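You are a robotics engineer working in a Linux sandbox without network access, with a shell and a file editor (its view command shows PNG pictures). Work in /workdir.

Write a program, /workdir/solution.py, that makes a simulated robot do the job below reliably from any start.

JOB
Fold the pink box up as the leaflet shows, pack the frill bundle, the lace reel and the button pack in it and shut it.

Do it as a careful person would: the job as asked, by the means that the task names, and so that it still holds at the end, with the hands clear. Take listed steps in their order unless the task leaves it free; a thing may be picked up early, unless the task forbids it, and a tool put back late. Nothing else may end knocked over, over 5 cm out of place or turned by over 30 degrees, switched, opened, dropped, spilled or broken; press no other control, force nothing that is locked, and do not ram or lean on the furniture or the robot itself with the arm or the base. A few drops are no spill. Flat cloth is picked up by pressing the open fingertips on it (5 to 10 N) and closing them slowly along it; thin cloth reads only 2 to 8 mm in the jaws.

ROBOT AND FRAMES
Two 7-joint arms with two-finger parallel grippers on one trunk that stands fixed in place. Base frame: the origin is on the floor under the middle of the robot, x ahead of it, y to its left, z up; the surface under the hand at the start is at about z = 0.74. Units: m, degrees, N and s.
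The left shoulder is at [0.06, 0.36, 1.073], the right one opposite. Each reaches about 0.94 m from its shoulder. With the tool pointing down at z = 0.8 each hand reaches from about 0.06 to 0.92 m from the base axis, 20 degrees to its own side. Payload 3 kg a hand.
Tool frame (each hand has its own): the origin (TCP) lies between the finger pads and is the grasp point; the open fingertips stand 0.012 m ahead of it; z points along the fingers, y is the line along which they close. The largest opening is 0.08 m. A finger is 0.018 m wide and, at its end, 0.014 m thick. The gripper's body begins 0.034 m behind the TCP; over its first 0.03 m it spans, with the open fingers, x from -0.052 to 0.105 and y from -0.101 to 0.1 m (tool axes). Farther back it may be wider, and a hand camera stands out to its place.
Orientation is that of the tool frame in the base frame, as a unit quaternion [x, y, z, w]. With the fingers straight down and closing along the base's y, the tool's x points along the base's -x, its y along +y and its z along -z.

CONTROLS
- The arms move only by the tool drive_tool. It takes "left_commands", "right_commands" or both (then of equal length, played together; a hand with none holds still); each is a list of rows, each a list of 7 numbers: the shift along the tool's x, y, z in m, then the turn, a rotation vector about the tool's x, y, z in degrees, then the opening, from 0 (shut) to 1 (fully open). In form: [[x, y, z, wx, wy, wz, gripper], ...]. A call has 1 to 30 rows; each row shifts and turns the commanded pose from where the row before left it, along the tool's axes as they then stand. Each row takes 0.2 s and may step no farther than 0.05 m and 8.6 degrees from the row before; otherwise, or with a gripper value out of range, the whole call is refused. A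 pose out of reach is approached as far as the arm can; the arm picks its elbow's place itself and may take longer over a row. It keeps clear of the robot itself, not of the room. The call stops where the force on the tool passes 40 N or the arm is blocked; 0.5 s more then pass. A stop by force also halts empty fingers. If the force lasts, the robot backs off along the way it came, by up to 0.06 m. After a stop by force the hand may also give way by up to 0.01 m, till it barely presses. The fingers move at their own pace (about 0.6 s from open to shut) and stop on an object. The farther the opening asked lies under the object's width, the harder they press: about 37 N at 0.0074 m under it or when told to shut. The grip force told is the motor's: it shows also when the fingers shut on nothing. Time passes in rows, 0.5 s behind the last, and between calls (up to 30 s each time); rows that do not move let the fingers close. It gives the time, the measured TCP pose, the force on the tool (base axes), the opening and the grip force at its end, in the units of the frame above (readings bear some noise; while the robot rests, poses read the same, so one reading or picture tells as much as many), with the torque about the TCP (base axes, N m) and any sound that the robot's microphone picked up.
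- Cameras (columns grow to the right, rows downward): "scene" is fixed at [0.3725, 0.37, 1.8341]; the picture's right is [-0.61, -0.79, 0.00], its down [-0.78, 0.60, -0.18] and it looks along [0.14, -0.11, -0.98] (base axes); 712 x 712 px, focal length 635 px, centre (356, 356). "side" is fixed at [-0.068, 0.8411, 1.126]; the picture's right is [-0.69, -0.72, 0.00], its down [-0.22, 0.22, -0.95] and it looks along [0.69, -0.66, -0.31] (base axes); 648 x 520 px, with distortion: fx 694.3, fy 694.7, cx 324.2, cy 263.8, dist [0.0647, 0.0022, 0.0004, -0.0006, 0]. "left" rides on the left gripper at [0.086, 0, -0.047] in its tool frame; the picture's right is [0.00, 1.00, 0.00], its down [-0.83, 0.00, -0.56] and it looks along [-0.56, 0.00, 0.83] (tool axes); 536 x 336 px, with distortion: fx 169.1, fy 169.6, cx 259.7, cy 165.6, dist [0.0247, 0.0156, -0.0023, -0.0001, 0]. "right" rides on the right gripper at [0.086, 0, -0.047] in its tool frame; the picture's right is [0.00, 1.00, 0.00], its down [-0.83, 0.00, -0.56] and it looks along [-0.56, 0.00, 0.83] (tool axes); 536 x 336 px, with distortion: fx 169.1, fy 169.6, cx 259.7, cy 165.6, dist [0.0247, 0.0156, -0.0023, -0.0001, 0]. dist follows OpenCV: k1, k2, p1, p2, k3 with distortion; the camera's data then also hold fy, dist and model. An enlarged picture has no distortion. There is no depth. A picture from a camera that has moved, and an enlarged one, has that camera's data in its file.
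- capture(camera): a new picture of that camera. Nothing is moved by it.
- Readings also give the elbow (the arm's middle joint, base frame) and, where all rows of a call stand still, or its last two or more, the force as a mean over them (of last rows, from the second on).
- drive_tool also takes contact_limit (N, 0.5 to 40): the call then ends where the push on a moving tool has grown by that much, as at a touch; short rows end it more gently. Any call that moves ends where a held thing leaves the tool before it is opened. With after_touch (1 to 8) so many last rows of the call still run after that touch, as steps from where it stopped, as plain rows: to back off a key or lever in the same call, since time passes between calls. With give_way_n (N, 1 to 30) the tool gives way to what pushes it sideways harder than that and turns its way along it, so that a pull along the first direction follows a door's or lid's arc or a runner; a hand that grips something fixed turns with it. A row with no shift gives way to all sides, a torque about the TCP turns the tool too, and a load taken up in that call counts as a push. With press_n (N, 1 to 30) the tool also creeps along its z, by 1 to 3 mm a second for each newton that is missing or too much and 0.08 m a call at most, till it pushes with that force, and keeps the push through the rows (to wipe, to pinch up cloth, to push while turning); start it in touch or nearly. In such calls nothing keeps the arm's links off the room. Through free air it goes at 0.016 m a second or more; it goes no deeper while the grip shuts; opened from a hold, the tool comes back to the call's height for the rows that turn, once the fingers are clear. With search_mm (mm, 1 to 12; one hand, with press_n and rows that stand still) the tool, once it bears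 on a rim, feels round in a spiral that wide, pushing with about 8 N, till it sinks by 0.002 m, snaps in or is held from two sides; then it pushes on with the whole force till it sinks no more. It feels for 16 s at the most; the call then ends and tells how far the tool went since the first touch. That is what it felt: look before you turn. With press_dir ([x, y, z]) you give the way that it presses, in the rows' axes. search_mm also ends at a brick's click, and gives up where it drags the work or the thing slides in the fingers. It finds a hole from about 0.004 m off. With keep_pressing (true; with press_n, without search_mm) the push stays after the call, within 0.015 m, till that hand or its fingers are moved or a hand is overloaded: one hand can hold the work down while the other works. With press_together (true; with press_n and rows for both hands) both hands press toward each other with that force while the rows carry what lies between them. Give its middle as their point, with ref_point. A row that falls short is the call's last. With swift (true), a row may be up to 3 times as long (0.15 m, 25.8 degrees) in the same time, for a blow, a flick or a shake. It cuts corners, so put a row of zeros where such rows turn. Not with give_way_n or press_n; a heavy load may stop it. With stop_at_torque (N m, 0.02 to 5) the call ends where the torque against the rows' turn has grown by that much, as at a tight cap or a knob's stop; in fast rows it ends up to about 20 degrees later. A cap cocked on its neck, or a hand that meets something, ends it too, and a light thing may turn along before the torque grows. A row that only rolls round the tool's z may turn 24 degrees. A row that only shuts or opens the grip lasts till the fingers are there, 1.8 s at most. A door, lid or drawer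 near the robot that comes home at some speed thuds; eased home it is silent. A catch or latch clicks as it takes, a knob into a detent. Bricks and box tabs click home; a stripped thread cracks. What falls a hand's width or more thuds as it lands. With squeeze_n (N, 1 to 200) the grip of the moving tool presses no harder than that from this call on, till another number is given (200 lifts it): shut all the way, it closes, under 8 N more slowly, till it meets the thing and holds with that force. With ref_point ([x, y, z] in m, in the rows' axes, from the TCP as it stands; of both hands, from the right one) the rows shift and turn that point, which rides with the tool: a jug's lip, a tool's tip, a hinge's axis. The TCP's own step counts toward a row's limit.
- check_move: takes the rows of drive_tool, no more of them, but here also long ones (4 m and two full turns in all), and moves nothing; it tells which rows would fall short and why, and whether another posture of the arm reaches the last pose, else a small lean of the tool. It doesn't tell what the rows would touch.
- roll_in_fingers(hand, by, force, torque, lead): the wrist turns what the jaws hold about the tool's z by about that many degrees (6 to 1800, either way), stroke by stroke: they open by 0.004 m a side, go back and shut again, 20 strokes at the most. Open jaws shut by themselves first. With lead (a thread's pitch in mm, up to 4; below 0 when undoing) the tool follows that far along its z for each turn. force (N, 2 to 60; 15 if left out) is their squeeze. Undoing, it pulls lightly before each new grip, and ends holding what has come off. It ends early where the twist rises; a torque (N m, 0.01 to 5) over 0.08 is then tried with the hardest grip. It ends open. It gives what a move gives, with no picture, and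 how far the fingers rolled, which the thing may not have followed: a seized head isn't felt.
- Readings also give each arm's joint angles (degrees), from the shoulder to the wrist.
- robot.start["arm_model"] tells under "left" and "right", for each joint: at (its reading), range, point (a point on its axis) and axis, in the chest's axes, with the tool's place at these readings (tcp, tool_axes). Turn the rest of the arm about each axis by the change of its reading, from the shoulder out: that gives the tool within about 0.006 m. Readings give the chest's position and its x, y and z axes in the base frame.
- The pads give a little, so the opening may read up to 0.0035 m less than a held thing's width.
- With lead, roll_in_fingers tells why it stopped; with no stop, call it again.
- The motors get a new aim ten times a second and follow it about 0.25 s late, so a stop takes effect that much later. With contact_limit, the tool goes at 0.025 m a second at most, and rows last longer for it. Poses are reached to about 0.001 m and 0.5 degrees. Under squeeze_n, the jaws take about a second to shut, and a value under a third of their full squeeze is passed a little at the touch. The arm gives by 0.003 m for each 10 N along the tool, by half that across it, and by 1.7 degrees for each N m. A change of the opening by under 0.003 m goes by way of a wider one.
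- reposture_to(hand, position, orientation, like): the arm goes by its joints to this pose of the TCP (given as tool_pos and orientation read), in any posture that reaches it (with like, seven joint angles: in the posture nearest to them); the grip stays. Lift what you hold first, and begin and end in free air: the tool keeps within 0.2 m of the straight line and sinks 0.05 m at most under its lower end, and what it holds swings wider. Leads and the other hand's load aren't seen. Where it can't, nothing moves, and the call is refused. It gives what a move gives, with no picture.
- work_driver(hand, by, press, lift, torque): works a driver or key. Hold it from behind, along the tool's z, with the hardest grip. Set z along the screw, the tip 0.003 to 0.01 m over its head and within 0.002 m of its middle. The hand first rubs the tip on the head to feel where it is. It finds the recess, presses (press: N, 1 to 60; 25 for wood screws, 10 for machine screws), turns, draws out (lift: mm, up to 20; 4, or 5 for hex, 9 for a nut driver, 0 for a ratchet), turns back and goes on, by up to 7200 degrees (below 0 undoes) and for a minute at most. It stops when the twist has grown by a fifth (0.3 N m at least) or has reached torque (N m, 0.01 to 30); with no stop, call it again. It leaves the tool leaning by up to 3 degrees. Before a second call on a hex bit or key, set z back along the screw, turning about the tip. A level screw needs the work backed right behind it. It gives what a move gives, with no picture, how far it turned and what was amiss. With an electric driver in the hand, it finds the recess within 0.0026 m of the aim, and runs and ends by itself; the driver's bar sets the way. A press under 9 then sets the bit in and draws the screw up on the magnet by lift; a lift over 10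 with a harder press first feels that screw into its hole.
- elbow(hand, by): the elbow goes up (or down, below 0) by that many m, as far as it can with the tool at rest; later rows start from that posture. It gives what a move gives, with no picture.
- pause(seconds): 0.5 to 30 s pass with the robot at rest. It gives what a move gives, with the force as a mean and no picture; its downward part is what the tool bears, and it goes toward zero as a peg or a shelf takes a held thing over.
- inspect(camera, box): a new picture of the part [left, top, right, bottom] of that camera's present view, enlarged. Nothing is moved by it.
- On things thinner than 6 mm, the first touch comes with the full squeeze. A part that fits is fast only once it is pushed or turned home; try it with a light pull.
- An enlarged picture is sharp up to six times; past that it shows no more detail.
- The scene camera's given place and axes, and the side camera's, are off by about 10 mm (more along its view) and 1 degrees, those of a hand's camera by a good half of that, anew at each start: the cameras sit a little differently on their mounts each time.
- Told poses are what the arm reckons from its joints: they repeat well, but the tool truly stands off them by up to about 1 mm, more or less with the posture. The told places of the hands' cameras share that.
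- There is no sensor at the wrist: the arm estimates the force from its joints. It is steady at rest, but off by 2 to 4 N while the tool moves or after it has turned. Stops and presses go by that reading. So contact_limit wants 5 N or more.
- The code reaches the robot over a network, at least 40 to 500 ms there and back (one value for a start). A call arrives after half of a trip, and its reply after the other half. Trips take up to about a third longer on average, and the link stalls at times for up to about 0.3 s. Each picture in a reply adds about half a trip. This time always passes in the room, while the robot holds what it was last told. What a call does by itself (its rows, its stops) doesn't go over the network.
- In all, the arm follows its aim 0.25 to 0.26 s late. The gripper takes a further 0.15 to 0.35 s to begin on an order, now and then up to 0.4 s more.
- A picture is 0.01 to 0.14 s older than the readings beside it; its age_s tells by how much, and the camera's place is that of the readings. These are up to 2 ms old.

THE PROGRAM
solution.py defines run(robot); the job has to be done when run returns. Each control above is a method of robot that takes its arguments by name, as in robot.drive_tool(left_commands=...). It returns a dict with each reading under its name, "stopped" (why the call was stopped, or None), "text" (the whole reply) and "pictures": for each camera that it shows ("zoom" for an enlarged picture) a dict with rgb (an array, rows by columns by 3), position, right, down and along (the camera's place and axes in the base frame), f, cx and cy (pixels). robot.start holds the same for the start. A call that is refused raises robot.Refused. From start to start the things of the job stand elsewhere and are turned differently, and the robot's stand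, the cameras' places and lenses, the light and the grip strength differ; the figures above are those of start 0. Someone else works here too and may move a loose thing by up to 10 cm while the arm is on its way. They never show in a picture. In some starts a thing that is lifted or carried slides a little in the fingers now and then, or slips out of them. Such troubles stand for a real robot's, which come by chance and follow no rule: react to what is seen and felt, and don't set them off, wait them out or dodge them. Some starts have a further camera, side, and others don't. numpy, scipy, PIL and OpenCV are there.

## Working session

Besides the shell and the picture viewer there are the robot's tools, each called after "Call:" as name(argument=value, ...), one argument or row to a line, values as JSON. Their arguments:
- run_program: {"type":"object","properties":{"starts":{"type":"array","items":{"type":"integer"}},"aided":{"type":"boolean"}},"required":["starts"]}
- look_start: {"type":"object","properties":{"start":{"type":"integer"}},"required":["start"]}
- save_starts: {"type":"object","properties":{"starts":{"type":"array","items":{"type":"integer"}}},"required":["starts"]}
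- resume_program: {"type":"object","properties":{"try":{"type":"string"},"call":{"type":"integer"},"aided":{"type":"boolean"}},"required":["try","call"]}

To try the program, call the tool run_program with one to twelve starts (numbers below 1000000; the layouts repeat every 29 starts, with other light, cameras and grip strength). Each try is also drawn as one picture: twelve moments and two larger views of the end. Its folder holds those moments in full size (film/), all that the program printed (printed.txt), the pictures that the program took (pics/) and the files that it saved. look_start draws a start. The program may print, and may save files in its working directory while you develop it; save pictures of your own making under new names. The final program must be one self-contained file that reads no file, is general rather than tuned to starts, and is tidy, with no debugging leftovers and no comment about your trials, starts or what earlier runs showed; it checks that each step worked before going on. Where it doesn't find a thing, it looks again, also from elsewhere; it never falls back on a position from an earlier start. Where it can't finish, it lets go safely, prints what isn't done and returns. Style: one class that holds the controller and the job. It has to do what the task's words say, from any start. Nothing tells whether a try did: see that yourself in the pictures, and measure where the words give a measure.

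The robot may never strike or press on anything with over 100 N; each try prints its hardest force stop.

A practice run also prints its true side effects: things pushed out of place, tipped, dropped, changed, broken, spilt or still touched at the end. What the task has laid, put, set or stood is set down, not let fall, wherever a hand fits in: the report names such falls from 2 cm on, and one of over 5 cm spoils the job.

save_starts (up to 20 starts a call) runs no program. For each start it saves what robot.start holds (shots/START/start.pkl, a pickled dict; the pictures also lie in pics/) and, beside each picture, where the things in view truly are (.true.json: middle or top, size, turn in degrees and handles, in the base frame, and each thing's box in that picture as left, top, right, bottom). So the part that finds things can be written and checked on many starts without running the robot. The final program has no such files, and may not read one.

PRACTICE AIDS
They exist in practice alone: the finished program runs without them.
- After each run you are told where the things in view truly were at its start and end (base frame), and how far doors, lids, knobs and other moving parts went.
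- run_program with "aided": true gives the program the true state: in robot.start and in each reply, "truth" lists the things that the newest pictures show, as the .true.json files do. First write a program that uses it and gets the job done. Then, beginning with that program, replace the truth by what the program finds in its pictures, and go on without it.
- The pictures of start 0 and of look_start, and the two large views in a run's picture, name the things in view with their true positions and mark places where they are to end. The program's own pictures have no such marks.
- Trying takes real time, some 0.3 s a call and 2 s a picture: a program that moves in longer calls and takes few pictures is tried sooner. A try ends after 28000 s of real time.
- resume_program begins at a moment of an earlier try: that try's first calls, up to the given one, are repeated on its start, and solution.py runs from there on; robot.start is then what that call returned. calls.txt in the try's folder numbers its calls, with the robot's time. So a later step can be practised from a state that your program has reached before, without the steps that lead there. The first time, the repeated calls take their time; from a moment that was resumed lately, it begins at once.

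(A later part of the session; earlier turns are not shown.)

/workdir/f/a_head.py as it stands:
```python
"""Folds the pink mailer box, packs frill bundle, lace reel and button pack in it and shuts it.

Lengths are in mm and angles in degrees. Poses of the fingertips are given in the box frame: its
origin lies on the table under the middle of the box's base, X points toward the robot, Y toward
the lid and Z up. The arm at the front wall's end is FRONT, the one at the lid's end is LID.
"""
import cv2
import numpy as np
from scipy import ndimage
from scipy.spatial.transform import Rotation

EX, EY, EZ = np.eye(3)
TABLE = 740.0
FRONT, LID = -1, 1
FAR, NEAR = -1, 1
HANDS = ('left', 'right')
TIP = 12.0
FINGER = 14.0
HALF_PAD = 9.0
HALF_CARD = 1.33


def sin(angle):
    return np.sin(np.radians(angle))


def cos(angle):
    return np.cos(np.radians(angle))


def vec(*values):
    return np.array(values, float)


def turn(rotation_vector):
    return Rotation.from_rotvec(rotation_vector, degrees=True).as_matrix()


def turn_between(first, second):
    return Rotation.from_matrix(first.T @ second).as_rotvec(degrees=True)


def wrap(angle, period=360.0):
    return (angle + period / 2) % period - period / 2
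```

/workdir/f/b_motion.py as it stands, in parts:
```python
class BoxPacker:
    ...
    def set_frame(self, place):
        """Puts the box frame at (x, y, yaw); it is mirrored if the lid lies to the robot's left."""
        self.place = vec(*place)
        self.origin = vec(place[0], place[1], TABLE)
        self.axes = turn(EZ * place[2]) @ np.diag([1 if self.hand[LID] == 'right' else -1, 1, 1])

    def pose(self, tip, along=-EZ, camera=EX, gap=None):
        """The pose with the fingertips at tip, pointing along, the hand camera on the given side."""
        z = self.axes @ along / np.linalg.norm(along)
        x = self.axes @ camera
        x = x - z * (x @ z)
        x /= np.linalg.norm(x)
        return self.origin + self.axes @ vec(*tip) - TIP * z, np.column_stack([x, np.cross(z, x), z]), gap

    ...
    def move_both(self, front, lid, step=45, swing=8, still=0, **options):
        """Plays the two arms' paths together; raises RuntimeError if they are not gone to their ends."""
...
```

Call:
run_program(
  starts=[0,10,15],
  aided=true,
)

```text
start 0: the program ran to its end; ended at 18 s after 9 calls; force stops 0; side effects: none; picture: runs/032_start0/film.png
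truly, at the start (base frame, m): pink box middle [0.589, 0.255, 0.741], turned 166.0 degrees; frill bundle middle [0.509, 0.54, 0.75], turned -177.0 degrees; pink box inside top [0.589, 0.253, 0.743], turned 166.0 degrees; lace reel middle [0.628, -0.276, 0.75], turned -14.0 degrees; button pack middle [0.641, -0.136, 0.75], turned -23.0 degrees; pink box right side middle [0.465, 0.287, 0.741], turned to 0.0 degrees (shut 90.0, open 0.0); pink box right front ear middle [0.492, 0.391, 0.741], turned to -0.0 degrees (shut 90.0, open 0.0); pink box right back ear middle [0.439, 0.182, 0.741], turned to 0.0 degrees (shut 90.0, open 0.0); pink box lid flap middle [0.513, -0.045, 0.741], turned to 0.0 degrees (shut 90.0, open 0.0); pink box front wall middle [0.616, 0.36, 0.741], turned to -0.0 degrees (shut 90.0, open 0.0); pink box lid middle [0.537, 0.05, 0.741], turned to 0.0 degrees (shut 90.0, open 0.0); pink box wall top middle [0.623, 0.389, 0.741], turned to -0.0 degrees (shut 90.0, open 0.0); pink box back wall middle [0.563, 0.15, 0.741], turned to -0.0 degrees (shut 90.0, open 0.0); pink box right lid wing middle [0.423, 0.076, 0.741], turned to 0.0 degrees (shut 90.0, open 0.0); pink box inner wall middle [0.63, 0.417, 0.741], turned to -0.0 degrees (shut 90.0, open 0.0); pink box left lid wing middle [0.65, 0.018, 0.741], turned to 0.0 degrees (shut 90.0, open 0.0)
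truly, at the end (base frame, m): pink box middle [0.589, 0.255, 0.741], turned 166.0 degrees; frill bundle middle [0.509, 0.54, 0.75], turned -177.0 degrees; pink box inside top [0.589, 0.253, 0.743], turned 166.0 degrees; lace reel middle [0.628, -0.276, 0.75], turned -14.0 degrees; button pack middle [0.641, -0.136, 0.75], turned -23.0 degrees; pink box wall top middle [0.623, 0.389, 0.741], turned to -0.0 degrees (shut 90.0, open 0.0); pink box inner wall middle [0.63, 0.417, 0.741], turned to -0.0 degrees (shut 90.0, open 0.0); pink box lid flap middle [0.513, -0.045, 0.741], turned to 0.0 degrees (shut 90.0, open 0.0); pink box front wall middle [0.616, 0.36, 0.741], turned to -0.0 degrees (shut 90.0, open 0.0); pink box lid middle [0.537, 0.05, 0.741], turned to 0.0 degrees (shut 90.0, open 0.0); pink box right front ear middle [0.492, 0.391, 0.741], turned to -0.0 degrees (shut 90.0, open 0.0); pink box right lid wing middle [0.423, 0.076, 0.741], turned to 0.0 degrees (shut 90.0, open 0.0); pink box left lid wing middle [0.65, 0.018, 0.741], turned to 0.0 degrees (shut 90.0, open 0.0); pink box left front ear middle [0.74, 0.328, 0.741], turned to -0.0 degrees (shut 90.0, open 0.0); pink box back wall middle [0.563, 0.15, 0.741], turned to -0.0 degrees (shut 90.0, open 0.0); pink box right side middle [0.465, 0.287, 0.741], turned to 0.0 degrees (shut 90.0, open 0.0)
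truly, parts that move: pink box right side turns from 90 (shut) to 0 (open) degrees: 0 at the start, 0 to 0 on the way, 0 at the end; pink box right front ear turns from 90 (shut) to 0 (open) degrees: -0 at the start, -0 to -0 on the way, -0 at the end; pink box right back ear turns from 90 (shut) to 0 (open) degrees: 0 at the start, 0 to 0 on the way, 0 at the end; pink box lid flap turns from 90 (shut) to 0 (open) degrees: 0 at the start, 0 to 0 on the way, 0 at the end; pink box front wall turns from 90 (shut) to 0 (open) degrees: -0 at the start, -0 to -0 on the way, -0 at the end; pink box lid turns from 90 (shut) to 0 (open) degrees: 0 at the start, 0 to 0 on the way, 0 at the end; pink box wall top turns from 90 (shut) to 0 (open) degrees: -0 at the start, -0 to -0 on the way, -0 at the end; pink box back wall turns from 90 (shut) to 0 (open) degrees: -0 at the start, -0 to -0 on the way, -0 at the end
[-23.6, -45.9, -23.3, 163.9, -19.0, 61.0, -30.8] [-12.6, -50.3, -34.1, 163.1, -28.3, 64.7, -23.0]
[-2.2, 8.4, -1.5, 126.9, 0.0, 44.8, -107.5] [19.9, 11.7, 18.7, 122.9, -5.0, 46.3, -34.1]

start 10: the program ran to its end; ended at 13 s after 9 calls; force stops 0; side effects: none; picture: runs/032_start10/film.png
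truly, at the start (base frame, m): pink box middle [0.682, 0.025, 0.741], turned 173.0 degrees; frill bundle middle [0.607, 0.262, 0.75], turned -134.0 degrees; pink box inside top [0.682, 0.023, 0.743], turned 173.0 degrees; lace reel middle [0.665, -0.52, 0.75], turned 109.0 degrees; button pack middle [0.507, -0.533, 0.75], turned -63.0 degrees; pink box right lid wing middle [0.538, -0.173, 0.741], turned to 0.0 degrees (shut 90.0, open 0.0); pink box front wall middle [0.696, 0.132, 0.741], turned to -0.0 degrees (shut 90.0, open 0.0); pink box wall top middle [0.7, 0.162, 0.741], turned to -0.0 degrees (shut 90.0, open 0.0); pink box inner wall middle [0.703, 0.191, 0.741], turned to -0.0 degrees (shut 90.0, open 0.0); pink box right front ear middle [0.569, 0.148, 0.741], turned to -0.0 degrees (shut 90.0, open 0.0); pink box lid flap middle [0.642, -0.283, 0.741], turned to 0.0 degrees (shut 90.0, open 0.0); pink box right side middle [0.555, 0.041, 0.741], turned to 0.0 degrees (shut 90.0, open 0.0); pink box left front ear middle [0.823, 0.115, 0.741], turned to -0.0 degrees (shut 90.0, open 0.0); pink box left side middle [0.809, 0.008, 0.741], turned to 0.0 degrees (shut 90.0, open 0.0); pink box lid middle [0.655, -0.185, 0.741], turned to 0.0 degrees (shut 90.0, open 0.0); pink box back wall middle [0.668, -0.083, 0.741], turned to -0.0 degrees (shut 90.0, open 0.0)
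truly, at the end (base frame, m): pink box middle [0.682, 0.025, 0.741], turned 173.0 degrees; frill bundle middle [0.607, 0.262, 0.75], turned -134.0 degrees; pink box inside top [0.682, 0.023, 0.743], turned 173.0 degrees; lace reel middle [0.665, -0.52, 0.75], turned 109.0 degrees; button pack middle [0.507, -0.533, 0.75], turned -63.0 degrees; pink box wall top middle [0.7, 0.162, 0.741], turned to -0.0 degrees (shut 90.0, open 0.0); pink box inner wall middle [0.703, 0.191, 0.741], turned to -0.0 degrees (shut 90.0, open 0.0); pink box lid flap middle [0.642, -0.283, 0.741], turned to 0.0 degrees (shut 90.0, open 0.0); pink box front wall middle [0.696, 0.132, 0.741], turned to -0.0 degrees (shut 90.0, open 0.0); pink box lid middle [0.655, -0.185, 0.741], turned to 0.0 degrees (shut 90.0, open 0.0); pink box right front ear middle [0.569, 0.148, 0.741], turned to -0.0 degrees (shut 90.0, open 0.0); pink box right lid wing middle [0.538, -0.173, 0.741], turned to 0.0 degrees (shut 90.0, open 0.0); pink box left lid wing middle [0.771, -0.203, 0.741], turned to 0.0 degrees (shut 90.0, open 0.0); pink box left front ear middle [0.823, 0.115, 0.741], turned to -0.0 degrees (shut 90.0, open 0.0); pink box back wall middle [0.668, -0.083, 0.741], turned to -0.0 degrees (shut 90.0, open 0.0); pink box right side middle [0.555, 0.041, 0.741], turned to 0.0 degrees (shut 90.0, open 0.0)
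truly, parts that move: pink box right lid wing turns from 90 (shut) to 0 (open) degrees: 0 at the start, 0 to 0 on the way, 0 at the end; pink box front wall turns from 90 (shut) to 0 (open) degrees: -0 at the start, -0 to -0 on the way, -0 at the end; pink box wall top turns from 90 (shut) to 0 (open) degrees: -0 at the start, -0 to -0 on the way, -0 at the end; pink box inner wall turns from 90 (shut) to 0 (open) degrees: -0 at the start, -0 to -0 on the way, -0 at the end; pink box right front ear turns from 90 (shut) to 0 (open) degrees: -0 at the start, -0 to -0 on the way, -0 at the end; pink box lid flap turns from 90 (shut) to 0 (open) degrees: 0 at the start, 0 to 0 on the way, 0 at the end; pink box right side turns from 90 (shut) to 0 (open) degrees: 0 at the start, 0 to 0 on the way, 0 at the end; pink box left front ear turns from 90 (shut) to 0 (open) degrees: -0 at the start, -0 to -0 on the way, -0 at the end
[-17.8, -47.6, -29.2, 163.5, -23.6, 62.5, -27.1] [-22.8, -46.1, -24.2, 163.8, -19.7, 61.2, -30.3]
[4.5, 25.1, 14.5, 102.9, -7.8, 53.0, -75.1] [-1.9, 13.7, 13.2, 119.7, -4.5, 46.9, -69.2]

start 15: the program ran to its end; ended at 12 s after 8 calls; force stops 0; side effects: none; picture: runs/032_start15/film.png
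truly, at the start (base frame, m): pink box middle [0.461, -0.08, 0.741], turned 24.0 degrees; frill bundle middle [0.507, 0.34, 0.75], turned 96.0 degrees; pink box inside top [0.461, -0.078, 0.743], turned 24.0 degrees; lace reel middle [0.499, -0.544, 0.75], turned -15.0 degrees; button pack middle [0.4, -0.47, 0.75], turned -50.0 degrees; box leaflet middle [0.815, -0.066, 0.873], turned -103.0 degrees; pink box right side middle [0.579, -0.028, 0.741], turned to 0.0 degrees (shut 90.0, open 0.0); pink box right front ear middle [0.622, -0.126, 0.741], turned to -0.0 degrees (shut 90.0, open 0.0); pink box right back ear middle [0.535, 0.071, 0.741], turned to 0.0 degrees (shut 90.0, open 0.0); pink box inner wall middle [0.53, -0.233, 0.741], turned to -0.0 degrees (shut 90.0, open 0.0); pink box left front ear middle [0.388, -0.23, 0.741], turned to -0.0 degrees (shut 90.0, open 0.0); pink box wall top middle [0.518, -0.206, 0.741], turned to -0.0 degrees (shut 90.0, open 0.0); pink box right lid wing middle [0.482, 0.164, 0.741], turned to 0.0 degrees (shut 90.0, open 0.0); pink box front wall middle [0.505, -0.179, 0.741], turned to -0.0 degrees (shut 90.0, open 0.0); pink box back wall middle [0.418, 0.019, 0.741], turned to -0.0 degrees (shut 90.0, open 0.0); yellow t-shirt middle [0.672, -0.544, 0.748], its own corners (two of the hem, then the upper outer ends) [[0.738, -0.423, 0.742], [0.731, -0.424, 0.756], [0.809, -0.524, 0.749], [0.819, -0.535, 0.75]], the middle of its top edge [0.576, -0.446, 0.763], 32% lying open
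truly, at the end (base frame, m): pink box middle [0.461, -0.08, 0.741], turned 24.0 degrees; frill bundle middle [0.507, 0.34, 0.75], turned 96.0 degrees; pink box inside top [0.461, -0.078, 0.743], turned 24.0 degrees; lace reel middle [0.499, -0.544, 0.75], turned -15.0 degrees; button pack middle [0.4, -0.47, 0.75], turned -50.0 degrees; pink box wall top middle [0.518, -0.206, 0.741], turned to -0.0 degrees (shut 90.0, open 0.0); pink box lid flap middle [0.336, 0.204, 0.741], turned to 0.0 degrees (shut 90.0, open 0.0); pink box inner wall middle [0.53, -0.233, 0.741], turned to -0.0 degrees (shut 90.0, open 0.0); pink box front wall middle [0.505, -0.179, 0.741], turned to -0.0 degrees (shut 90.0, open 0.0); pink box lid middle [0.376, 0.113, 0.741], turned to 0.0 degrees (shut 90.0, open 0.0); pink box left front ear middle [0.388, -0.23, 0.741], turned to -0.0 degrees (shut 90.0, open 0.0); pink box left lid wing middle [0.267, 0.069, 0.741], turned to 0.0 degrees (shut 90.0, open 0.0); pink box right lid wing middle [0.482, 0.164, 0.741], turned to 0.0 degrees (shut 90.0, open 0.0); pink box right front ear middle [0.622, -0.126, 0.741], turned to -0.0 degrees (shut 90.0, open 0.0); pink box back wall middle [0.418, 0.019, 0.741], turned to -0.0 degrees (shut 90.0, open 0.0); pink box left side middle [0.344, -0.132, 0.741], turned to 0.0 degrees (shut 90.0, open 0.0)
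truly, parts that move: pink box right side turns from 90 (shut) to 0 (open) degrees: 0 at the start, 0 to 0 on the way, 0 at the end; pink box right front ear turns from 90 (shut) to 0 (open) degrees: -0 at the start, -0 to -0 on the way, -0 at the end; pink box right back ear turns from 90 (shut) to 0 (open) degrees: 0 at the start, 0 to 0 on the way, 0 at the end; pink box inner wall turns from 90 (shut) to 0 (open) degrees: -0 at the start, -0 to -0 on the way, -0 at the end; pink box left front ear turns from 90 (shut) to 0 (open) degrees: -0 at the start, -0 to -0 on the way, -0 at the end; pink box wall top turns from 90 (shut) to 0 (open) degrees: -0 at the start, -0 to -0 on the way, -0 at the end; pink box right lid wing turns from 90 (shut) to 0 (open) degrees: 0 at the start, 0 to 0 on the way, 0 at the end; pink box front wall turns from 90 (shut) to 0 (open) degrees: -0 at the start, -0 to -0 on the way, -0 at the end
[-16.2, -48.3, -30.5, 163.4, -25.1, 62.9, -25.7] [-28.0, -44.9, -19.1, 164.2, -15.5, 60.1, -33.9]
[95.6, -56.9, -65.5, 161.4, -56.4, 66.1, 10.9] [14.1, -4.3, 4.0, 143.2, 0.9, 41.1, -96.5]
```

```bash
cd /workdir && ls runs/032_start0 runs/032_start0/pics && python3 - <<'E'
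import glob,numpy as np
from PIL import Image
rows=[]
for s in (0,10,15):
    fs=sorted(glob.glob(f'runs/032_start{s}/pics/*.png')); fs=[f for f in fs if not f.split('/')[-1].startswith('000')]
    M=Image.new('RGB',(560+2*446,560))
    M.paste(Image.open(fs[0]).resize((560,560)),(0,0))
    for i,f in enumerate(fs[1:5]): M.paste(Image.open(f).resize((446,280)),(560+446*(i%2),280*(i//2)))
    rows.append(np.array(M))
Image.fromarray(np.vstack(rows)).save('w/v.png')
E
```

```text
runs/032_start0:
calls.txt
film
film.png
log.pkl
pics
printed.txt
solution.py

runs/032_start0/pics:
000_left.json
000_left.png
000_right.json
000_right.png
000_scene.json
000_scene.png
000_side.json
000_side.png
002_scene.json
002_scene.png
006_left.json
006_left.png
007_right.json
007_right.png
010_left.json
010_left.png
011_right.json
011_right.png
```

View /workdir/w/v.png

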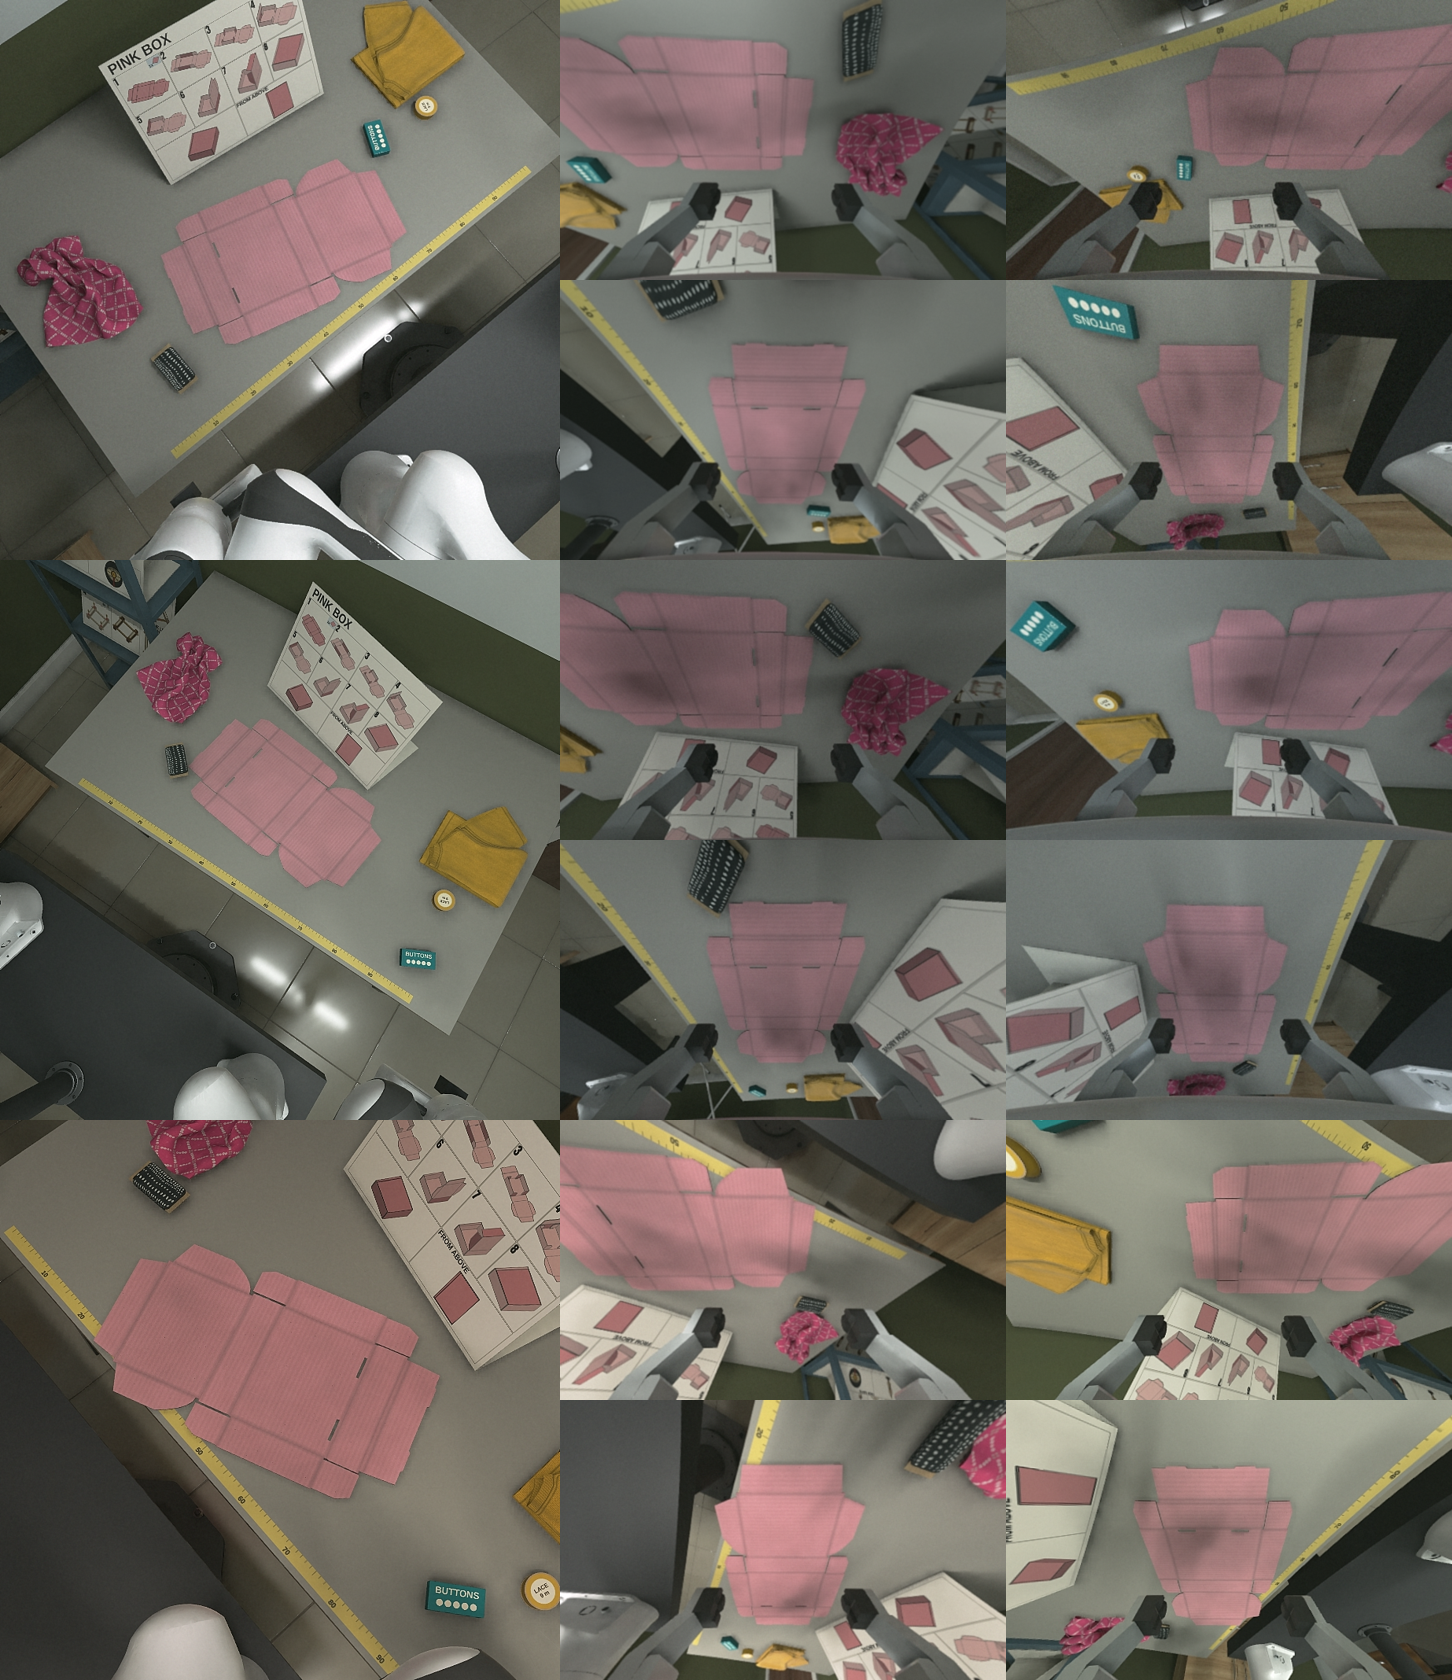

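```bash
cd /workdir && cat > f/p1.py <<'E'

import pickle
def run(robot):
    b=BoxPacker(robot); log=[]
    def snap(cam,tag):
        r=robot.capture(camera=cam); p=dict(r['pictures'][cam]); p.pop('rgb')
        log.append(dict(tag=tag,cam=cam,pic=p,truth=r.get('truth'),reading={k:v for k,v in b.reading.items() if k not in('pictures','truth','arm_model')}))
        t=r['truth']; return {x['name']:x for x in (t['things'] if isinstance(t,dict) else t)}
    J=lambda:print(*[np.round(b.reading[h+'_joint angles']).astype(int) for h in HANDS])
    try:
        b.move_both(*[[b.pose((50,a*450,290),-EZ+0.25*EX)] for a in (FRONT,LID)])
        J()
        T=snap('scene','survey'); snap('left','survey'); snap('right','survey'); c=T['pink box']
        mid=np.array(c['centre'][:2])*1000+70*vec(-sin(c['yaw']),cos(c['yaw']))
        b.set_frame((np.clip(mid[0],470,600),mid[1],180))
        b.move_both(*[[b.pose((40,a*190,230))] for a in (FRONT,LID)])
        snap('left','A'); snap('right','A')
        b.move_both(*[[b.pose((0,a*170,200),camera=a*EY)] for a in (FRONT,LID)])
        snap('left','B'); snap('right','B')
        J()
    except RuntimeError as e: print('ERR',e,b.reading['text'][-300:])
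    pickle.dump(log,open('log.pkl','wb'))
E
cat f/a_head.py f/b_motion.py f/p1.py > solution.py
```

```text
(no output)
```

Call:
run_program(
  starts=[0,2,6,8,9,15,17,20,25,28],
  aided=true,
)

```text
start 0: the program ran to its end; ended at 17 s after 10 calls; force stops 0; side effects: none; picture: runs/033_start0/film.png
truly, at the start (base frame, m): pink box middle [0.589, 0.255, 0.741], turned 166.0 degrees; frill bundle middle [0.509, 0.54, 0.75], turned -177.0 degrees; pink box inside top [0.589, 0.253, 0.743], turned 166.0 degrees; lace reel middle [0.628, -0.276, 0.75], turned -14.0 degrees; button pack middle [0.641, -0.136, 0.75], turned -23.0 degrees; pink box right side middle [0.465, 0.287, 0.741], turned to 0.0 degrees (shut 90.0, open 0.0); pink box right front ear middle [0.492, 0.391, 0.741], turned to -0.0 degrees (shut 90.0, open 0.0); pink box right back ear middle [0.439, 0.182, 0.741], turned to 0.0 degrees (shut 90.0, open 0.0); pink box lid flap middle [0.513, -0.045, 0.741], turned to 0.0 degrees (shut 90.0, open 0.0); pink box front wall middle [0.616, 0.36, 0.741], turned to -0.0 degrees (shut 90.0, open 0.0); pink box lid middle [0.537, 0.05, 0.741], turned to 0.0 degrees (shut 90.0, open 0.0); pink box wall top middle [0.623, 0.389, 0.741], turned to -0.0 degrees (shut 90.0, open 0.0); pink box back wall middle [0.563, 0.15, 0.741], turned to -0.0 degrees (shut 90.0, open 0.0); pink box right lid wing middle [0.423, 0.076, 0.741], turned to 0.0 degrees (shut 90.0, open 0.0); pink box inner wall middle [0.63, 0.417, 0.741], turned to -0.0 degrees (shut 90.0, open 0.0); pink box left lid wing middle [0.65, 0.018, 0.741], turned to 0.0 degrees (shut 90.0, open 0.0)
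truly, at the end (base frame, m): pink box middle [0.589, 0.255, 0.741], turned 166.0 degrees; frill bundle middle [0.509, 0.54, 0.75], turned -177.0 degrees; pink box inside top [0.589, 0.253, 0.743], turned 166.0 degrees; lace reel middle [0.628, -0.276, 0.75], turned -14.0 degrees; button pack middle [0.641, -0.136, 0.75], turned -23.0 degrees; pink box front wall middle [0.616, 0.36, 0.741], turned to -0.0 degrees (shut 90.0, open 0.0); pink box lid middle [0.537, 0.05, 0.741], turned to 0.0 degrees (shut 90.0, open 0.0); pink box wall top middle [0.623, 0.389, 0.741], turned to -0.0 degrees (shut 90.0, open 0.0); pink box left lid wing middle [0.65, 0.018, 0.741], turned to 0.0 degrees (shut 90.0, open 0.0); pink box inner wall middle [0.63, 0.417, 0.741], turned to -0.0 degrees (shut 90.0, open 0.0); pink box lid flap middle [0.513, -0.045, 0.741], turned to 0.0 degrees (shut 90.0, open 0.0); pink box right front ear middle [0.492, 0.391, 0.741], turned to -0.0 degrees (shut 90.0, open 0.0); pink box right side middle [0.465, 0.287, 0.741], turned to 0.0 degrees (shut 90.0, open 0.0); pink box back wall middle [0.563, 0.15, 0.741], turned to -0.0 degrees (shut 90.0, open 0.0); pink box left back ear middle [0.687, 0.119, 0.741], turned to 0.0 degrees (shut 90.0, open 0.0); pink box right lid wing middle [0.423, 0.076, 0.741], turned to 0.0 degrees (shut 90.0, open 0.0)
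truly, parts that move: pink box right side turns from 90 (shut) to 0 (open) degrees: 0 at the start, 0 to 0 on the way, 0 at the end; pink box right front ear turns from 90 (shut) to 0 (open) degrees: -0 at the start, -0 to -0 on the way, -0 at the end; pink box right back ear turns from 90 (shut) to 0 (open) degrees: 0 at the start, 0 to 0 on the way, 0 at the end; pink box lid flap turns from 90 (shut) to 0 (open) degrees: 0 at the start, 0 to 0 on the way, 0 at the end; pink box front wall turns from 90 (shut) to 0 (open) degrees: -0 at the start, -0 to -0 on the way, -0 at the end; pink box lid turns from 90 (shut) to 0 (open) degrees: 0 at the start, 0 to 0 on the way, 0 at the end; pink box wall top turns from 90 (shut) to 0 (open) degrees: -0 at the start, -0 to -0 on the way, -0 at the end; pink box back wall turns from 90 (shut) to 0 (open) degrees: -0 at the start, -0 to -0 on the way, -0 at the end
[ -6 -20  -6 142  -5  72  -9] [  8 -21 -19 142 -10  72  -5]
[  1   4  -1 133   0  43 -90] [ 24  23  14 106  -7  52 -49]

start 2: the program ran to its end; ended at 10 s after 10 calls; force stops 0; side effects: none; picture: runs/033_start2/film.png
truly, at the start (base frame, m): pink box middle [0.623, 0.076, 0.741], turned -167.0 degrees; frill bundle middle [0.584, 0.382, 0.75], turned -86.0 degrees; pink box inside top [0.623, 0.074, 0.743], turned -167.0 degrees; lace reel middle [0.452, -0.215, 0.75], turned 50.0 degrees; button pack middle [0.633, -0.432, 0.75], turned -31.0 degrees; pink box right lid wing middle [0.558, -0.16, 0.741], turned to 0.0 degrees (shut 90.0, open 0.0); pink box right back ear middle [0.523, -0.058, 0.741], turned to 0.0 degrees (shut 90.0, open 0.0); pink box lid middle [0.672, -0.13, 0.741], turned to 0.0 degrees (shut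 90.0, open 0.0); pink box lid flap middle [0.694, -0.226, 0.741], turned to 0.0 degrees (shut 90.0, open 0.0); pink box back wall middle [0.648, -0.03, 0.741], turned to -0.0 degrees (shut 90.0, open 0.0); pink box inner wall middle [0.584, 0.239, 0.741], turned to -0.0 degrees (shut 90.0, open 0.0); pink box wall top middle [0.591, 0.21, 0.741], turned to -0.0 degrees (shut 90.0, open 0.0); pink box right side middle [0.498, 0.046, 0.741], turned to 0.0 degrees (shut 90.0, open 0.0); pink box front wall middle [0.598, 0.181, 0.741], turned to -0.0 degrees (shut 90.0, open 0.0); pink box right front ear middle [0.474, 0.151, 0.741], turned to -0.0 degrees (shut 90.0, open 0.0); pink box left front ear middle [0.723, 0.21, 0.741], turned to -0.0 degrees (shut 90.0, open 0.0)
truly, at the end (base frame, m): pink box middle [0.623, 0.076, 0.741], turned -167.0 degrees; frill bundle middle [0.584, 0.382, 0.75], turned -86.0 degrees; pink box inside top [0.623, 0.074, 0.743], turned -167.0 degrees; lace reel middle [0.452, -0.215, 0.75], turned 50.0 degrees; button pack middle [0.633, -0.432, 0.75], turned -31.0 degrees; pink box front wall middle [0.598, 0.181, 0.741], turned to -0.0 degrees (shut 90.0, open 0.0); pink box wall top middle [0.591, 0.21, 0.741], turned to -0.0 degrees (shut 90.0, open 0.0); pink box right lid wing middle [0.558, -0.16, 0.741], turned to 0.0 degrees (shut 90.0, open 0.0); pink box inner wall middle [0.584, 0.239, 0.741], turned to -0.0 degrees (shut 90.0, open 0.0); pink box lid middle [0.672, -0.13, 0.741], turned to 0.0 degrees (shut 90.0, open 0.0); pink box lid flap middle [0.694, -0.226, 0.741], turned to 0.0 degrees (shut 90.0, open 0.0); pink box left front ear middle [0.723, 0.21, 0.741], turned to -0.0 degrees (shut 90.0, open 0.0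); pink box right front ear middle [0.474, 0.151, 0.741], turned to -0.0 degrees (shut 90.0, open 0.0); pink box right back ear middle [0.523, -0.058, 0.741], turned to 0.0 degrees (shut 90.0, open 0.0); pink box back wall middle [0.648, -0.03, 0.741], turned to -0.0 degrees (shut 90.0, open 0.0); pink box left side middle [0.748, 0.105, 0.741], turned to 0.0 degrees (shut 90.0, open 0.0)
truly, parts that move: pink box right lid wing turns from 90 (shut) to 0 (open) degrees: 0 at the start, 0 to 0 on the way, 0 at the end; pink box right back ear turns from 90 (shut) to 0 (open) degrees: 0 at the start, 0 to 0 on the way, 0 at the end; pink box lid turns from 90 (shut) to 0 (open) degrees: 0 at the start, 0 to 0 on the way, 0 at the end; pink box lid flap turns from 90 (shut) to 0 (open) degrees: 0 at the start, 0 to 0 on the way, 0 at the end; pink box back wall turns from 90 (shut) to 0 (open) degrees: -0 at the start, -0 to -0 on the way, -0 at the end; pink box inner wall turns from 90 (shut) to 0 (open) degrees: -0 at the start, -0 to -0 on the way, -0 at the end; pink box wall top turns from 90 (shut) to 0 (open) degrees: -0 at the start, -0 to -0 on the way, -0 at the end; pink box right side turns from 90 (shut) to 0 (open) degrees: 0 at the start, 0 to 0 on the way, 0 at the end
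[ -6 -20  -7 142  -5  71  -9] [  2 -21 -14 142  -8  72  -7]
[  4  13  15 122  -5  46 -68] [ 11  13  10 120  -3  47 -68]

start 6: the program ran to its end; ended at 10 s after 10 calls; force stops 0; side effects: none; picture: runs/033_start6/film.png
truly, at the start (base frame, m): pink box middle [0.583, 0.063, 0.741], turned 159.0 degrees; frill bundle middle [0.505, 0.394, 0.75], turned -36.0 degrees; pink box inside top [0.582, 0.061, 0.743], turned 159.0 degrees; lace reel middle [0.683, -0.401, 0.75], turned -22.0 degrees; button pack middle [0.737, -0.233, 0.75], turned -60.0 degrees; pink box right front ear middle [0.501, 0.209, 0.741], turned to -0.0 degrees (shut 90.0, open 0.0); pink box right side middle [0.463, 0.108, 0.741], turned to 0.0 degrees (shut 90.0, open 0.0); pink box left lid wing middle [0.617, -0.179, 0.741], turned to 0.0 degrees (shut 90.0, open 0.0); pink box lid flap middle [0.473, -0.227, 0.741], turned to 0.0 degrees (shut 90.0, open 0.0); pink box front wall middle [0.621, 0.164, 0.741], turned to -0.0 degrees (shut 90.0, open 0.0); pink box wall top middle [0.631, 0.192, 0.741], turned to -0.0 degrees (shut 90.0, open 0.0); pink box inner wall middle [0.642, 0.22, 0.741], turned to -0.0 degrees (shut 90.0, open 0.0); pink box lid middle [0.508, -0.135, 0.741], turned to 0.0 degrees (shut 90.0, open 0.0); pink box right back ear middle [0.425, 0.008, 0.741], turned to 0.0 degrees (shut 90.0, open 0.0); pink box back wall middle [0.544, -0.038, 0.741], turned to -0.0 degrees (shut 90.0, open 0.0); pink box left back ear middle [0.664, -0.083, 0.741], turned to 0.0 degrees (shut 90.0, open 0.0)
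truly, at the end (base frame, m): pink box middle [0.583, 0.063, 0.741], turned 159.0 degrees; frill bundle middle [0.505, 0.394, 0.75], turned -36.0 degrees; pink box inside top [0.582, 0.061, 0.743], turned 159.0 degrees; lace reel middle [0.683, -0.401, 0.75], turned -22.0 degrees; button pack middle [0.737, -0.233, 0.75], turned -60.0 degrees; pink box left lid wing middle [0.617, -0.179, 0.741], turned to 0.0 degrees (shut 90.0, open 0.0); pink box front wall middle [0.621, 0.164, 0.741], turned to -0.0 degrees (shut 90.0, open 0.0); pink box lid middle [0.508, -0.135, 0.741], turned to 0.0 degrees (shut 90.0, open 0.0); pink box right front ear middle [0.501, 0.209, 0.741], turned to -0.0 degrees (shut 90.0, open 0.0); pink box wall top middle [0.631, 0.192, 0.741], turned to -0.0 degrees (shut 90.0, open 0.0); pink box inner wall middle [0.642, 0.22, 0.741], turned to -0.0 degrees (shut 90.0, open 0.0); pink box lid flap middle [0.473, -0.227, 0.741], turned to 0.0 degrees (shut 90.0, open 0.0); pink box right side middle [0.463, 0.108, 0.741], turned to 0.0 degrees (shut 90.0, open 0.0); pink box back wall middle [0.544, -0.038, 0.741], turned to -0.0 degrees (shut 90.0, open 0.0); pink box left back ear middle [0.664, -0.083, 0.741], turned to 0.0 degrees (shut 90.0, open 0.0); pink box right lid wing middle [0.397, -0.096, 0.741], turned to 0.0 degrees (shut 90.0, open 0.0)
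truly, parts that move: pink box right front ear turns from 90 (shut) to 0 (open) degrees: -0 at the start, -0 to -0 on the way, -0 at the end; pink box right side turns from 90 (shut) to 0 (open) degrees: 0 at the start, 0 to 0 on the way, 0 at the end; pink box left lid wing turns from 90 (shut) to 0 (open) degrees: 0 at the start, 0 to 0 on the way, 0 at the end; pink box lid flap turns from 90 (shut) to 0 (open) degrees: 0 at the start, 0 to 0 on the way, 0 at the end; pink box front wall turns from 90 (shut) to 0 (open) degrees: -0 at the start, -0 to -0 on the way, -0 at the end; pink box wall top turns from 90 (shut) to 0 (open) degrees: -0 at the start, -0 to -0 on the way, -0 at the end; pink box inner wall turns from 90 (shut) to 0 (open) degrees: -0 at the start, -0 to -0 on the way, -0 at the end; pink box lid turns from 90 (shut) to 0 (open) degrees: 0 at the start, 0 to 0 on the way, 0 at the end
[  2 -21 -14 142  -8  72  -7] [ -4 -20  -8 142  -6  72  -9]
[ 14   7   7 129  -1  44 -69] [  9   7  12 129  -2  44 -68]

start 8: the program ran to its end; ended at 8 s after 10 calls; force stops 0; side effects: none; picture: runs/033_start8/film.png
truly, at the start (base frame, m): pink box middle [0.456, 0.122, 0.741], turned -170.0 degrees; frill bundle middle [0.57, 0.399, 0.75], turned 8.0 degrees; pink box inside top [0.456, 0.121, 0.743], turned -170.0 degrees; lace reel middle [0.532, -0.313, 0.75], turned 151.0 degrees; button pack middle [0.334, -0.263, 0.75], turned 169.0 degrees; pink box left front ear middle [0.564, 0.25, 0.741], turned to -0.0 degrees (shut 90.0, open 0.0); pink box lid flap middle [0.508, -0.183, 0.741], turned to 0.0 degrees (shut 90.0, open 0.0); pink box front wall middle [0.438, 0.229, 0.741], turned to -0.0 degrees (shut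 90.0, open 0.0); pink box wall top middle [0.433, 0.259, 0.741], turned to -0.0 degrees (shut 90.0, open 0.0); pink box inner wall middle [0.428, 0.287, 0.741], turned to -0.0 degrees (shut 90.0, open 0.0); pink box left side middle [0.582, 0.144, 0.741], turned to 0.0 degrees (shut 90.0, open 0.0); pink box lid middle [0.491, -0.086, 0.741], turned to 0.0 degrees (shut 90.0, open 0.0); pink box left lid wing middle [0.608, -0.07, 0.741], turned to 0.0 degrees (shut 90.0, open 0.0); pink box right lid wing middle [0.376, -0.109, 0.741], turned to 0.0 degrees (shut 90.0, open 0.0); box leaflet middle [0.774, 0.105, 0.873], turned -82.0 degrees; pink box back wall middle [0.474, 0.016, 0.741], turned to -0.0 degrees (shut 90.0, open 0.0)
truly, at the end (base frame, m): pink box middle [0.456, 0.122, 0.741], turned -170.0 degrees; frill bundle middle [0.57, 0.399, 0.75], turned 8.0 degrees; pink box inside top [0.456, 0.121, 0.743], turned -170.0 degrees; lace reel middle [0.532, -0.313, 0.75], turned 151.0 degrees; button pack middle [0.334, -0.263, 0.75], turned 169.0 degrees; pink box front wall middle [0.438, 0.229, 0.741], turned to -0.0 degrees (shut 90.0, open 0.0); pink box lid middle [0.491, -0.086, 0.741], turned to 0.0 degrees (shut 90.0, open 0.0); pink box wall top middle [0.433, 0.259, 0.741], turned to -0.0 degrees (shut 90.0, open 0.0); pink box inner wall middle [0.428, 0.287, 0.741], turned to -0.0 degrees (shut 90.0, open 0.0); pink box lid flap middle [0.508, -0.183, 0.741], turned to 0.0 degrees (shut 90.0, open 0.0); pink box right lid wing middle [0.376, -0.109, 0.741], turned to 0.0 degrees (shut 90.0, open 0.0); pink box left front ear middle [0.564, 0.25, 0.741], turned to -0.0 degrees (shut 90.0, open 0.0); pink box back wall middle [0.474, 0.016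, 0.741], turned to -0.0 degrees (shut 90.0, open 0.0); pink box left side middle [0.582, 0.144, 0.741], turned to 0.0 degrees (shut 90.0, open 0.0); pink box left lid wing middle [0.608, -0.07, 0.741], turned to 0.0 degrees (shut 90.0, open 0.0); pink box right front ear middle [0.312, 0.207, 0.741], turned to -0.0 degrees (shut 90.0, open 0.0)
truly, parts that move: pink box left front ear turns from 90 (shut) to 0 (open) degrees: -0 at the start, -0 to -0 on the way, -0 at the end; pink box lid flap turns from 90 (shut) to 0 (open) degrees: 0 at the start, 0 to 0 on the way, 0 at the end; pink box front wall turns from 90 (shut) to 0 (open) degrees: -0 at the start, -0 to -0 on the way, -0 at the end; pink box wall top turns from 90 (shut) to 0 (open) degrees: -0 at the start, -0 to -0 on the way, -0 at the end; pink box inner wall turns from 90 (shut) to 0 (open) degrees: -0 at the start, -0 to -0 on the way, -0 at the end; pink box left side turns from 90 (shut) to 0 (open) degrees: 0 at the start, 0 to 0 on the way, 0 at the end; pink box lid turns from 90 (shut) to 0 (open) degrees: 0 at the start, 0 to 0 on the way, 0 at the end; pink box left lid wing turns from 90 (shut) to 0 (open) degrees: 0 at the start, 0 to 0 on the way, 0 at the end
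[ -4 -20  -8 142  -6  72  -9] [  0 -21 -12 142  -7  72  -8]
[ 19  -9  -1 148   0  40 -72] [ 23  -2   8 140   0  42 -60]

start 9: the program ran to its end; ended at 13 s after 10 calls; force stops 0; side effects: none; picture: runs/033_start9/film.png
truly, at the start (base frame, m): pink box middle [0.565, 0.156, 0.741], turned 149.0 degrees; frill bundle middle [0.526, 0.456, 0.75], turned -107.0 degrees; pink box inside top [0.564, 0.155, 0.743], turned 149.0 degrees; lace reel middle [0.509, -0.227, 0.75], turned 30.0 degrees; button pack middle [0.643, -0.34, 0.75], turned -81.0 degrees; pink box right front ear middle [0.512, 0.315, 0.741], turned to -0.0 degrees (shut 90.0, open 0.0); pink box right side middle [0.456, 0.223, 0.741], turned to 0.0 degrees (shut 90.0, open 0.0); pink box front wall middle [0.621, 0.249, 0.741], turned to -0.0 degrees (shut 90.0, open 0.0); pink box wall top middle [0.637, 0.274, 0.741], turned to -0.0 degrees (shut 90.0, open 0.0); pink box inner wall middle [0.652, 0.299, 0.741], turned to -0.0 degrees (shut 90.0, open 0.0); pink box left lid wing middle [0.554, -0.088, 0.741], turned to 0.0 degrees (shut 90.0, open 0.0); pink box right back ear middle [0.4, 0.131, 0.741], turned to 0.0 degrees (shut 90.0, open 0.0); pink box lid flap middle [0.404, -0.108, 0.741], turned to 0.0 degrees (shut 90.0, open 0.0); pink box lid middle [0.455, -0.024, 0.741], turned to -0.0 degrees (shut 90.0, open 0.0); pink box back wall middle [0.509, 0.064, 0.741], turned to -0.0 degrees (shut 90.0, open 0.0); pink box left back ear middle [0.618, -0.002, 0.741], turned to 0.0 degrees (shut 90.0, open 0.0)
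truly, at the end (base frame, m): pink box middle [0.565, 0.156, 0.741], turned 149.0 degrees; frill bundle middle [0.526, 0.456, 0.75], turned -107.0 degrees; pink box inside top [0.564, 0.155, 0.743], turned 149.0 degrees; lace reel middle [0.509, -0.227, 0.75], turned 30.0 degrees; button pack middle [0.643, -0.34, 0.75], turned -81.0 degrees; pink box left lid wing middle [0.554, -0.088, 0.741], turned to 0.0 degrees (shut 90.0, open 0.0); pink box right front ear middle [0.512, 0.315, 0.741], turned to -0.0 degrees (shut 90.0, open 0.0); pink box right side middle [0.456, 0.223, 0.741], turned to 0.0 degrees (shut 90.0, open 0.0); pink box lid middle [0.455, -0.024, 0.741], turned to -0.0 degrees (shut 90.0, open 0.0); pink box front wall middle [0.621, 0.249, 0.741], turned to -0.0 degrees (shut 90.0, open 0.0); pink box wall top middle [0.637, 0.274, 0.741], turned to -0.0 degrees (shut 90.0, open 0.0); pink box left back ear middle [0.618, -0.002, 0.741], turned to 0.0 degrees (shut 90.0, open 0.0); pink box inner wall middle [0.652, 0.299, 0.741], turned to -0.0 degrees (shut 90.0, open 0.0); pink box lid flap middle [0.404, -0.108, 0.741], turned to 0.0 degrees (shut 90.0, open 0.0); pink box back wall middle [0.509, 0.064, 0.741], turned to -0.0 degrees (shut 90.0, open 0.0); pink box right back ear middle [0.4, 0.131, 0.741], turned to 0.0 degrees (shut 90.0, open 0.0)
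truly, parts that move: pink box right front ear turns from 90 (shut) to 0 (open) degrees: -0 at the start, -0 to -0 on the way, -0 at the end; pink box right side turns from 90 (shut) to 0 (open) degrees: 0 at the start, 0 to 0 on the way, 0 at the end; pink box front wall turns from 90 (shut) to 0 (open) degrees: -0 at the start, -0 to -0 on the way, -0 at the end; pink box wall top turns from 90 (shut) to 0 (open) degrees: -0 at the start, -0 to -0 on the way, -0 at the end; pink box inner wall turns from 90 (shut) to 0 (open) degrees: -0 at the start, -0 to -0 on the way, -0 at the end; pink box left lid wing turns from 90 (shut) to 0 (open) degrees: 0 at the start, 0 to 0 on the way, 0 at the end; pink box right back ear turns from 90 (shut) to 0 (open) degrees: 0 at the start, 0 to 0 on the way, 0 at the end; pink box lid flap turns from 90 (shut) to 0 (open) degrees: 0 at the start, 0 to 0 on the way, 0 at the end
[ -6 -20  -6 142  -5  72 -10] [  1 -21 -13 142  -7  72  -7]
[ 10  -2   2 140   0  42 -79] [ 16   9  16 126  -4  45 -56]

start 15: the program ran to its end; ended at 9 s after 10 calls; force stops 0; side effects: none; picture: runs/033_start15/film.png
truly, at the start (base frame, m): pink box middle [0.461, -0.08, 0.741], turned 24.0 degrees; frill bundle middle [0.507, 0.34, 0.75], turned 96.0 degrees; pink box inside top [0.461, -0.078, 0.743], turned 24.0 degrees; lace reel middle [0.499, -0.544, 0.75], turned -15.0 degrees; button pack middle [0.4, -0.47, 0.75], turned -50.0 degrees; box leaflet middle [0.815, -0.066, 0.873], turned -103.0 degrees; pink box right side middle [0.579, -0.028, 0.741], turned to 0.0 degrees (shut 90.0, open 0.0); pink box right front ear middle [0.622, -0.126, 0.741], turned to -0.0 degrees (shut 90.0, open 0.0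); pink box right back ear middle [0.535, 0.071, 0.741], turned to 0.0 degrees (shut 90.0, open 0.0); pink box inner wall middle [0.53, -0.233, 0.741], turned to -0.0 degrees (shut 90.0, open 0.0); pink box left front ear middle [0.388, -0.23, 0.741], turned to -0.0 degrees (shut 90.0, open 0.0); pink box wall top middle [0.518, -0.206, 0.741], turned to -0.0 degrees (shut 90.0, open 0.0); pink box right lid wing middle [0.482, 0.164, 0.741], turned to 0.0 degrees (shut 90.0, open 0.0); pink box front wall middle [0.505, -0.179, 0.741], turned to -0.0 degrees (shut 90.0, open 0.0); pink box back wall middle [0.418, 0.019, 0.741], turned to -0.0 degrees (shut 90.0, open 0.0); yellow t-shirt middle [0.672, -0.544, 0.748], its own corners (two of the hem, then the upper outer ends) [[0.738, -0.423, 0.742], [0.731, -0.424, 0.756], [0.809, -0.524, 0.749], [0.819, -0.535, 0.75]], the middle of its top edge [0.576, -0.446, 0.763], 32% lying open
truly, at the end (base frame, m): pink box middle [0.461, -0.08, 0.741], turned 24.0 degrees; frill bundle middle [0.507, 0.34, 0.75], turned 96.0 degrees; pink box inside top [0.461, -0.078, 0.743], turned 24.0 degrees; lace reel middle [0.499, -0.544, 0.75], turned -15.0 degrees; button pack middle [0.4, -0.47, 0.75], turned -50.0 degrees; pink box right lid wing middle [0.482, 0.164, 0.741], turned to 0.0 degrees (shut 90.0, open 0.0); pink box front wall middle [0.505, -0.179, 0.741], turned to -0.0 degrees (shut 90.0, open 0.0); pink box wall top middle [0.518, -0.206, 0.741], turned to -0.0 degrees (shut 90.0, open 0.0); pink box inner wall middle [0.53, -0.233, 0.741], turned to -0.0 degrees (shut 90.0, open 0.0); pink box left front ear middle [0.388, -0.23, 0.741], turned to -0.0 degrees (shut 90.0, open 0.0); pink box lid middle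 [0.376, 0.113, 0.741], turned to 0.0 degrees (shut 90.0, open 0.0); pink box right back ear middle [0.535, 0.071, 0.741], turned to 0.0 degrees (shut 90.0, open 0.0); pink box left side middle [0.344, -0.132, 0.741], turned to 0.0 degrees (shut 90.0, open 0.0); pink box lid flap middle [0.336, 0.204, 0.741], turned to 0.0 degrees (shut 90.0, open 0.0); pink box back wall middle [0.418, 0.019, 0.741], turned to -0.0 degrees (shut 90.0, open 0.0); pink box right front ear middle [0.622, -0.126, 0.741], turned to -0.0 degrees (shut 90.0, open 0.0)
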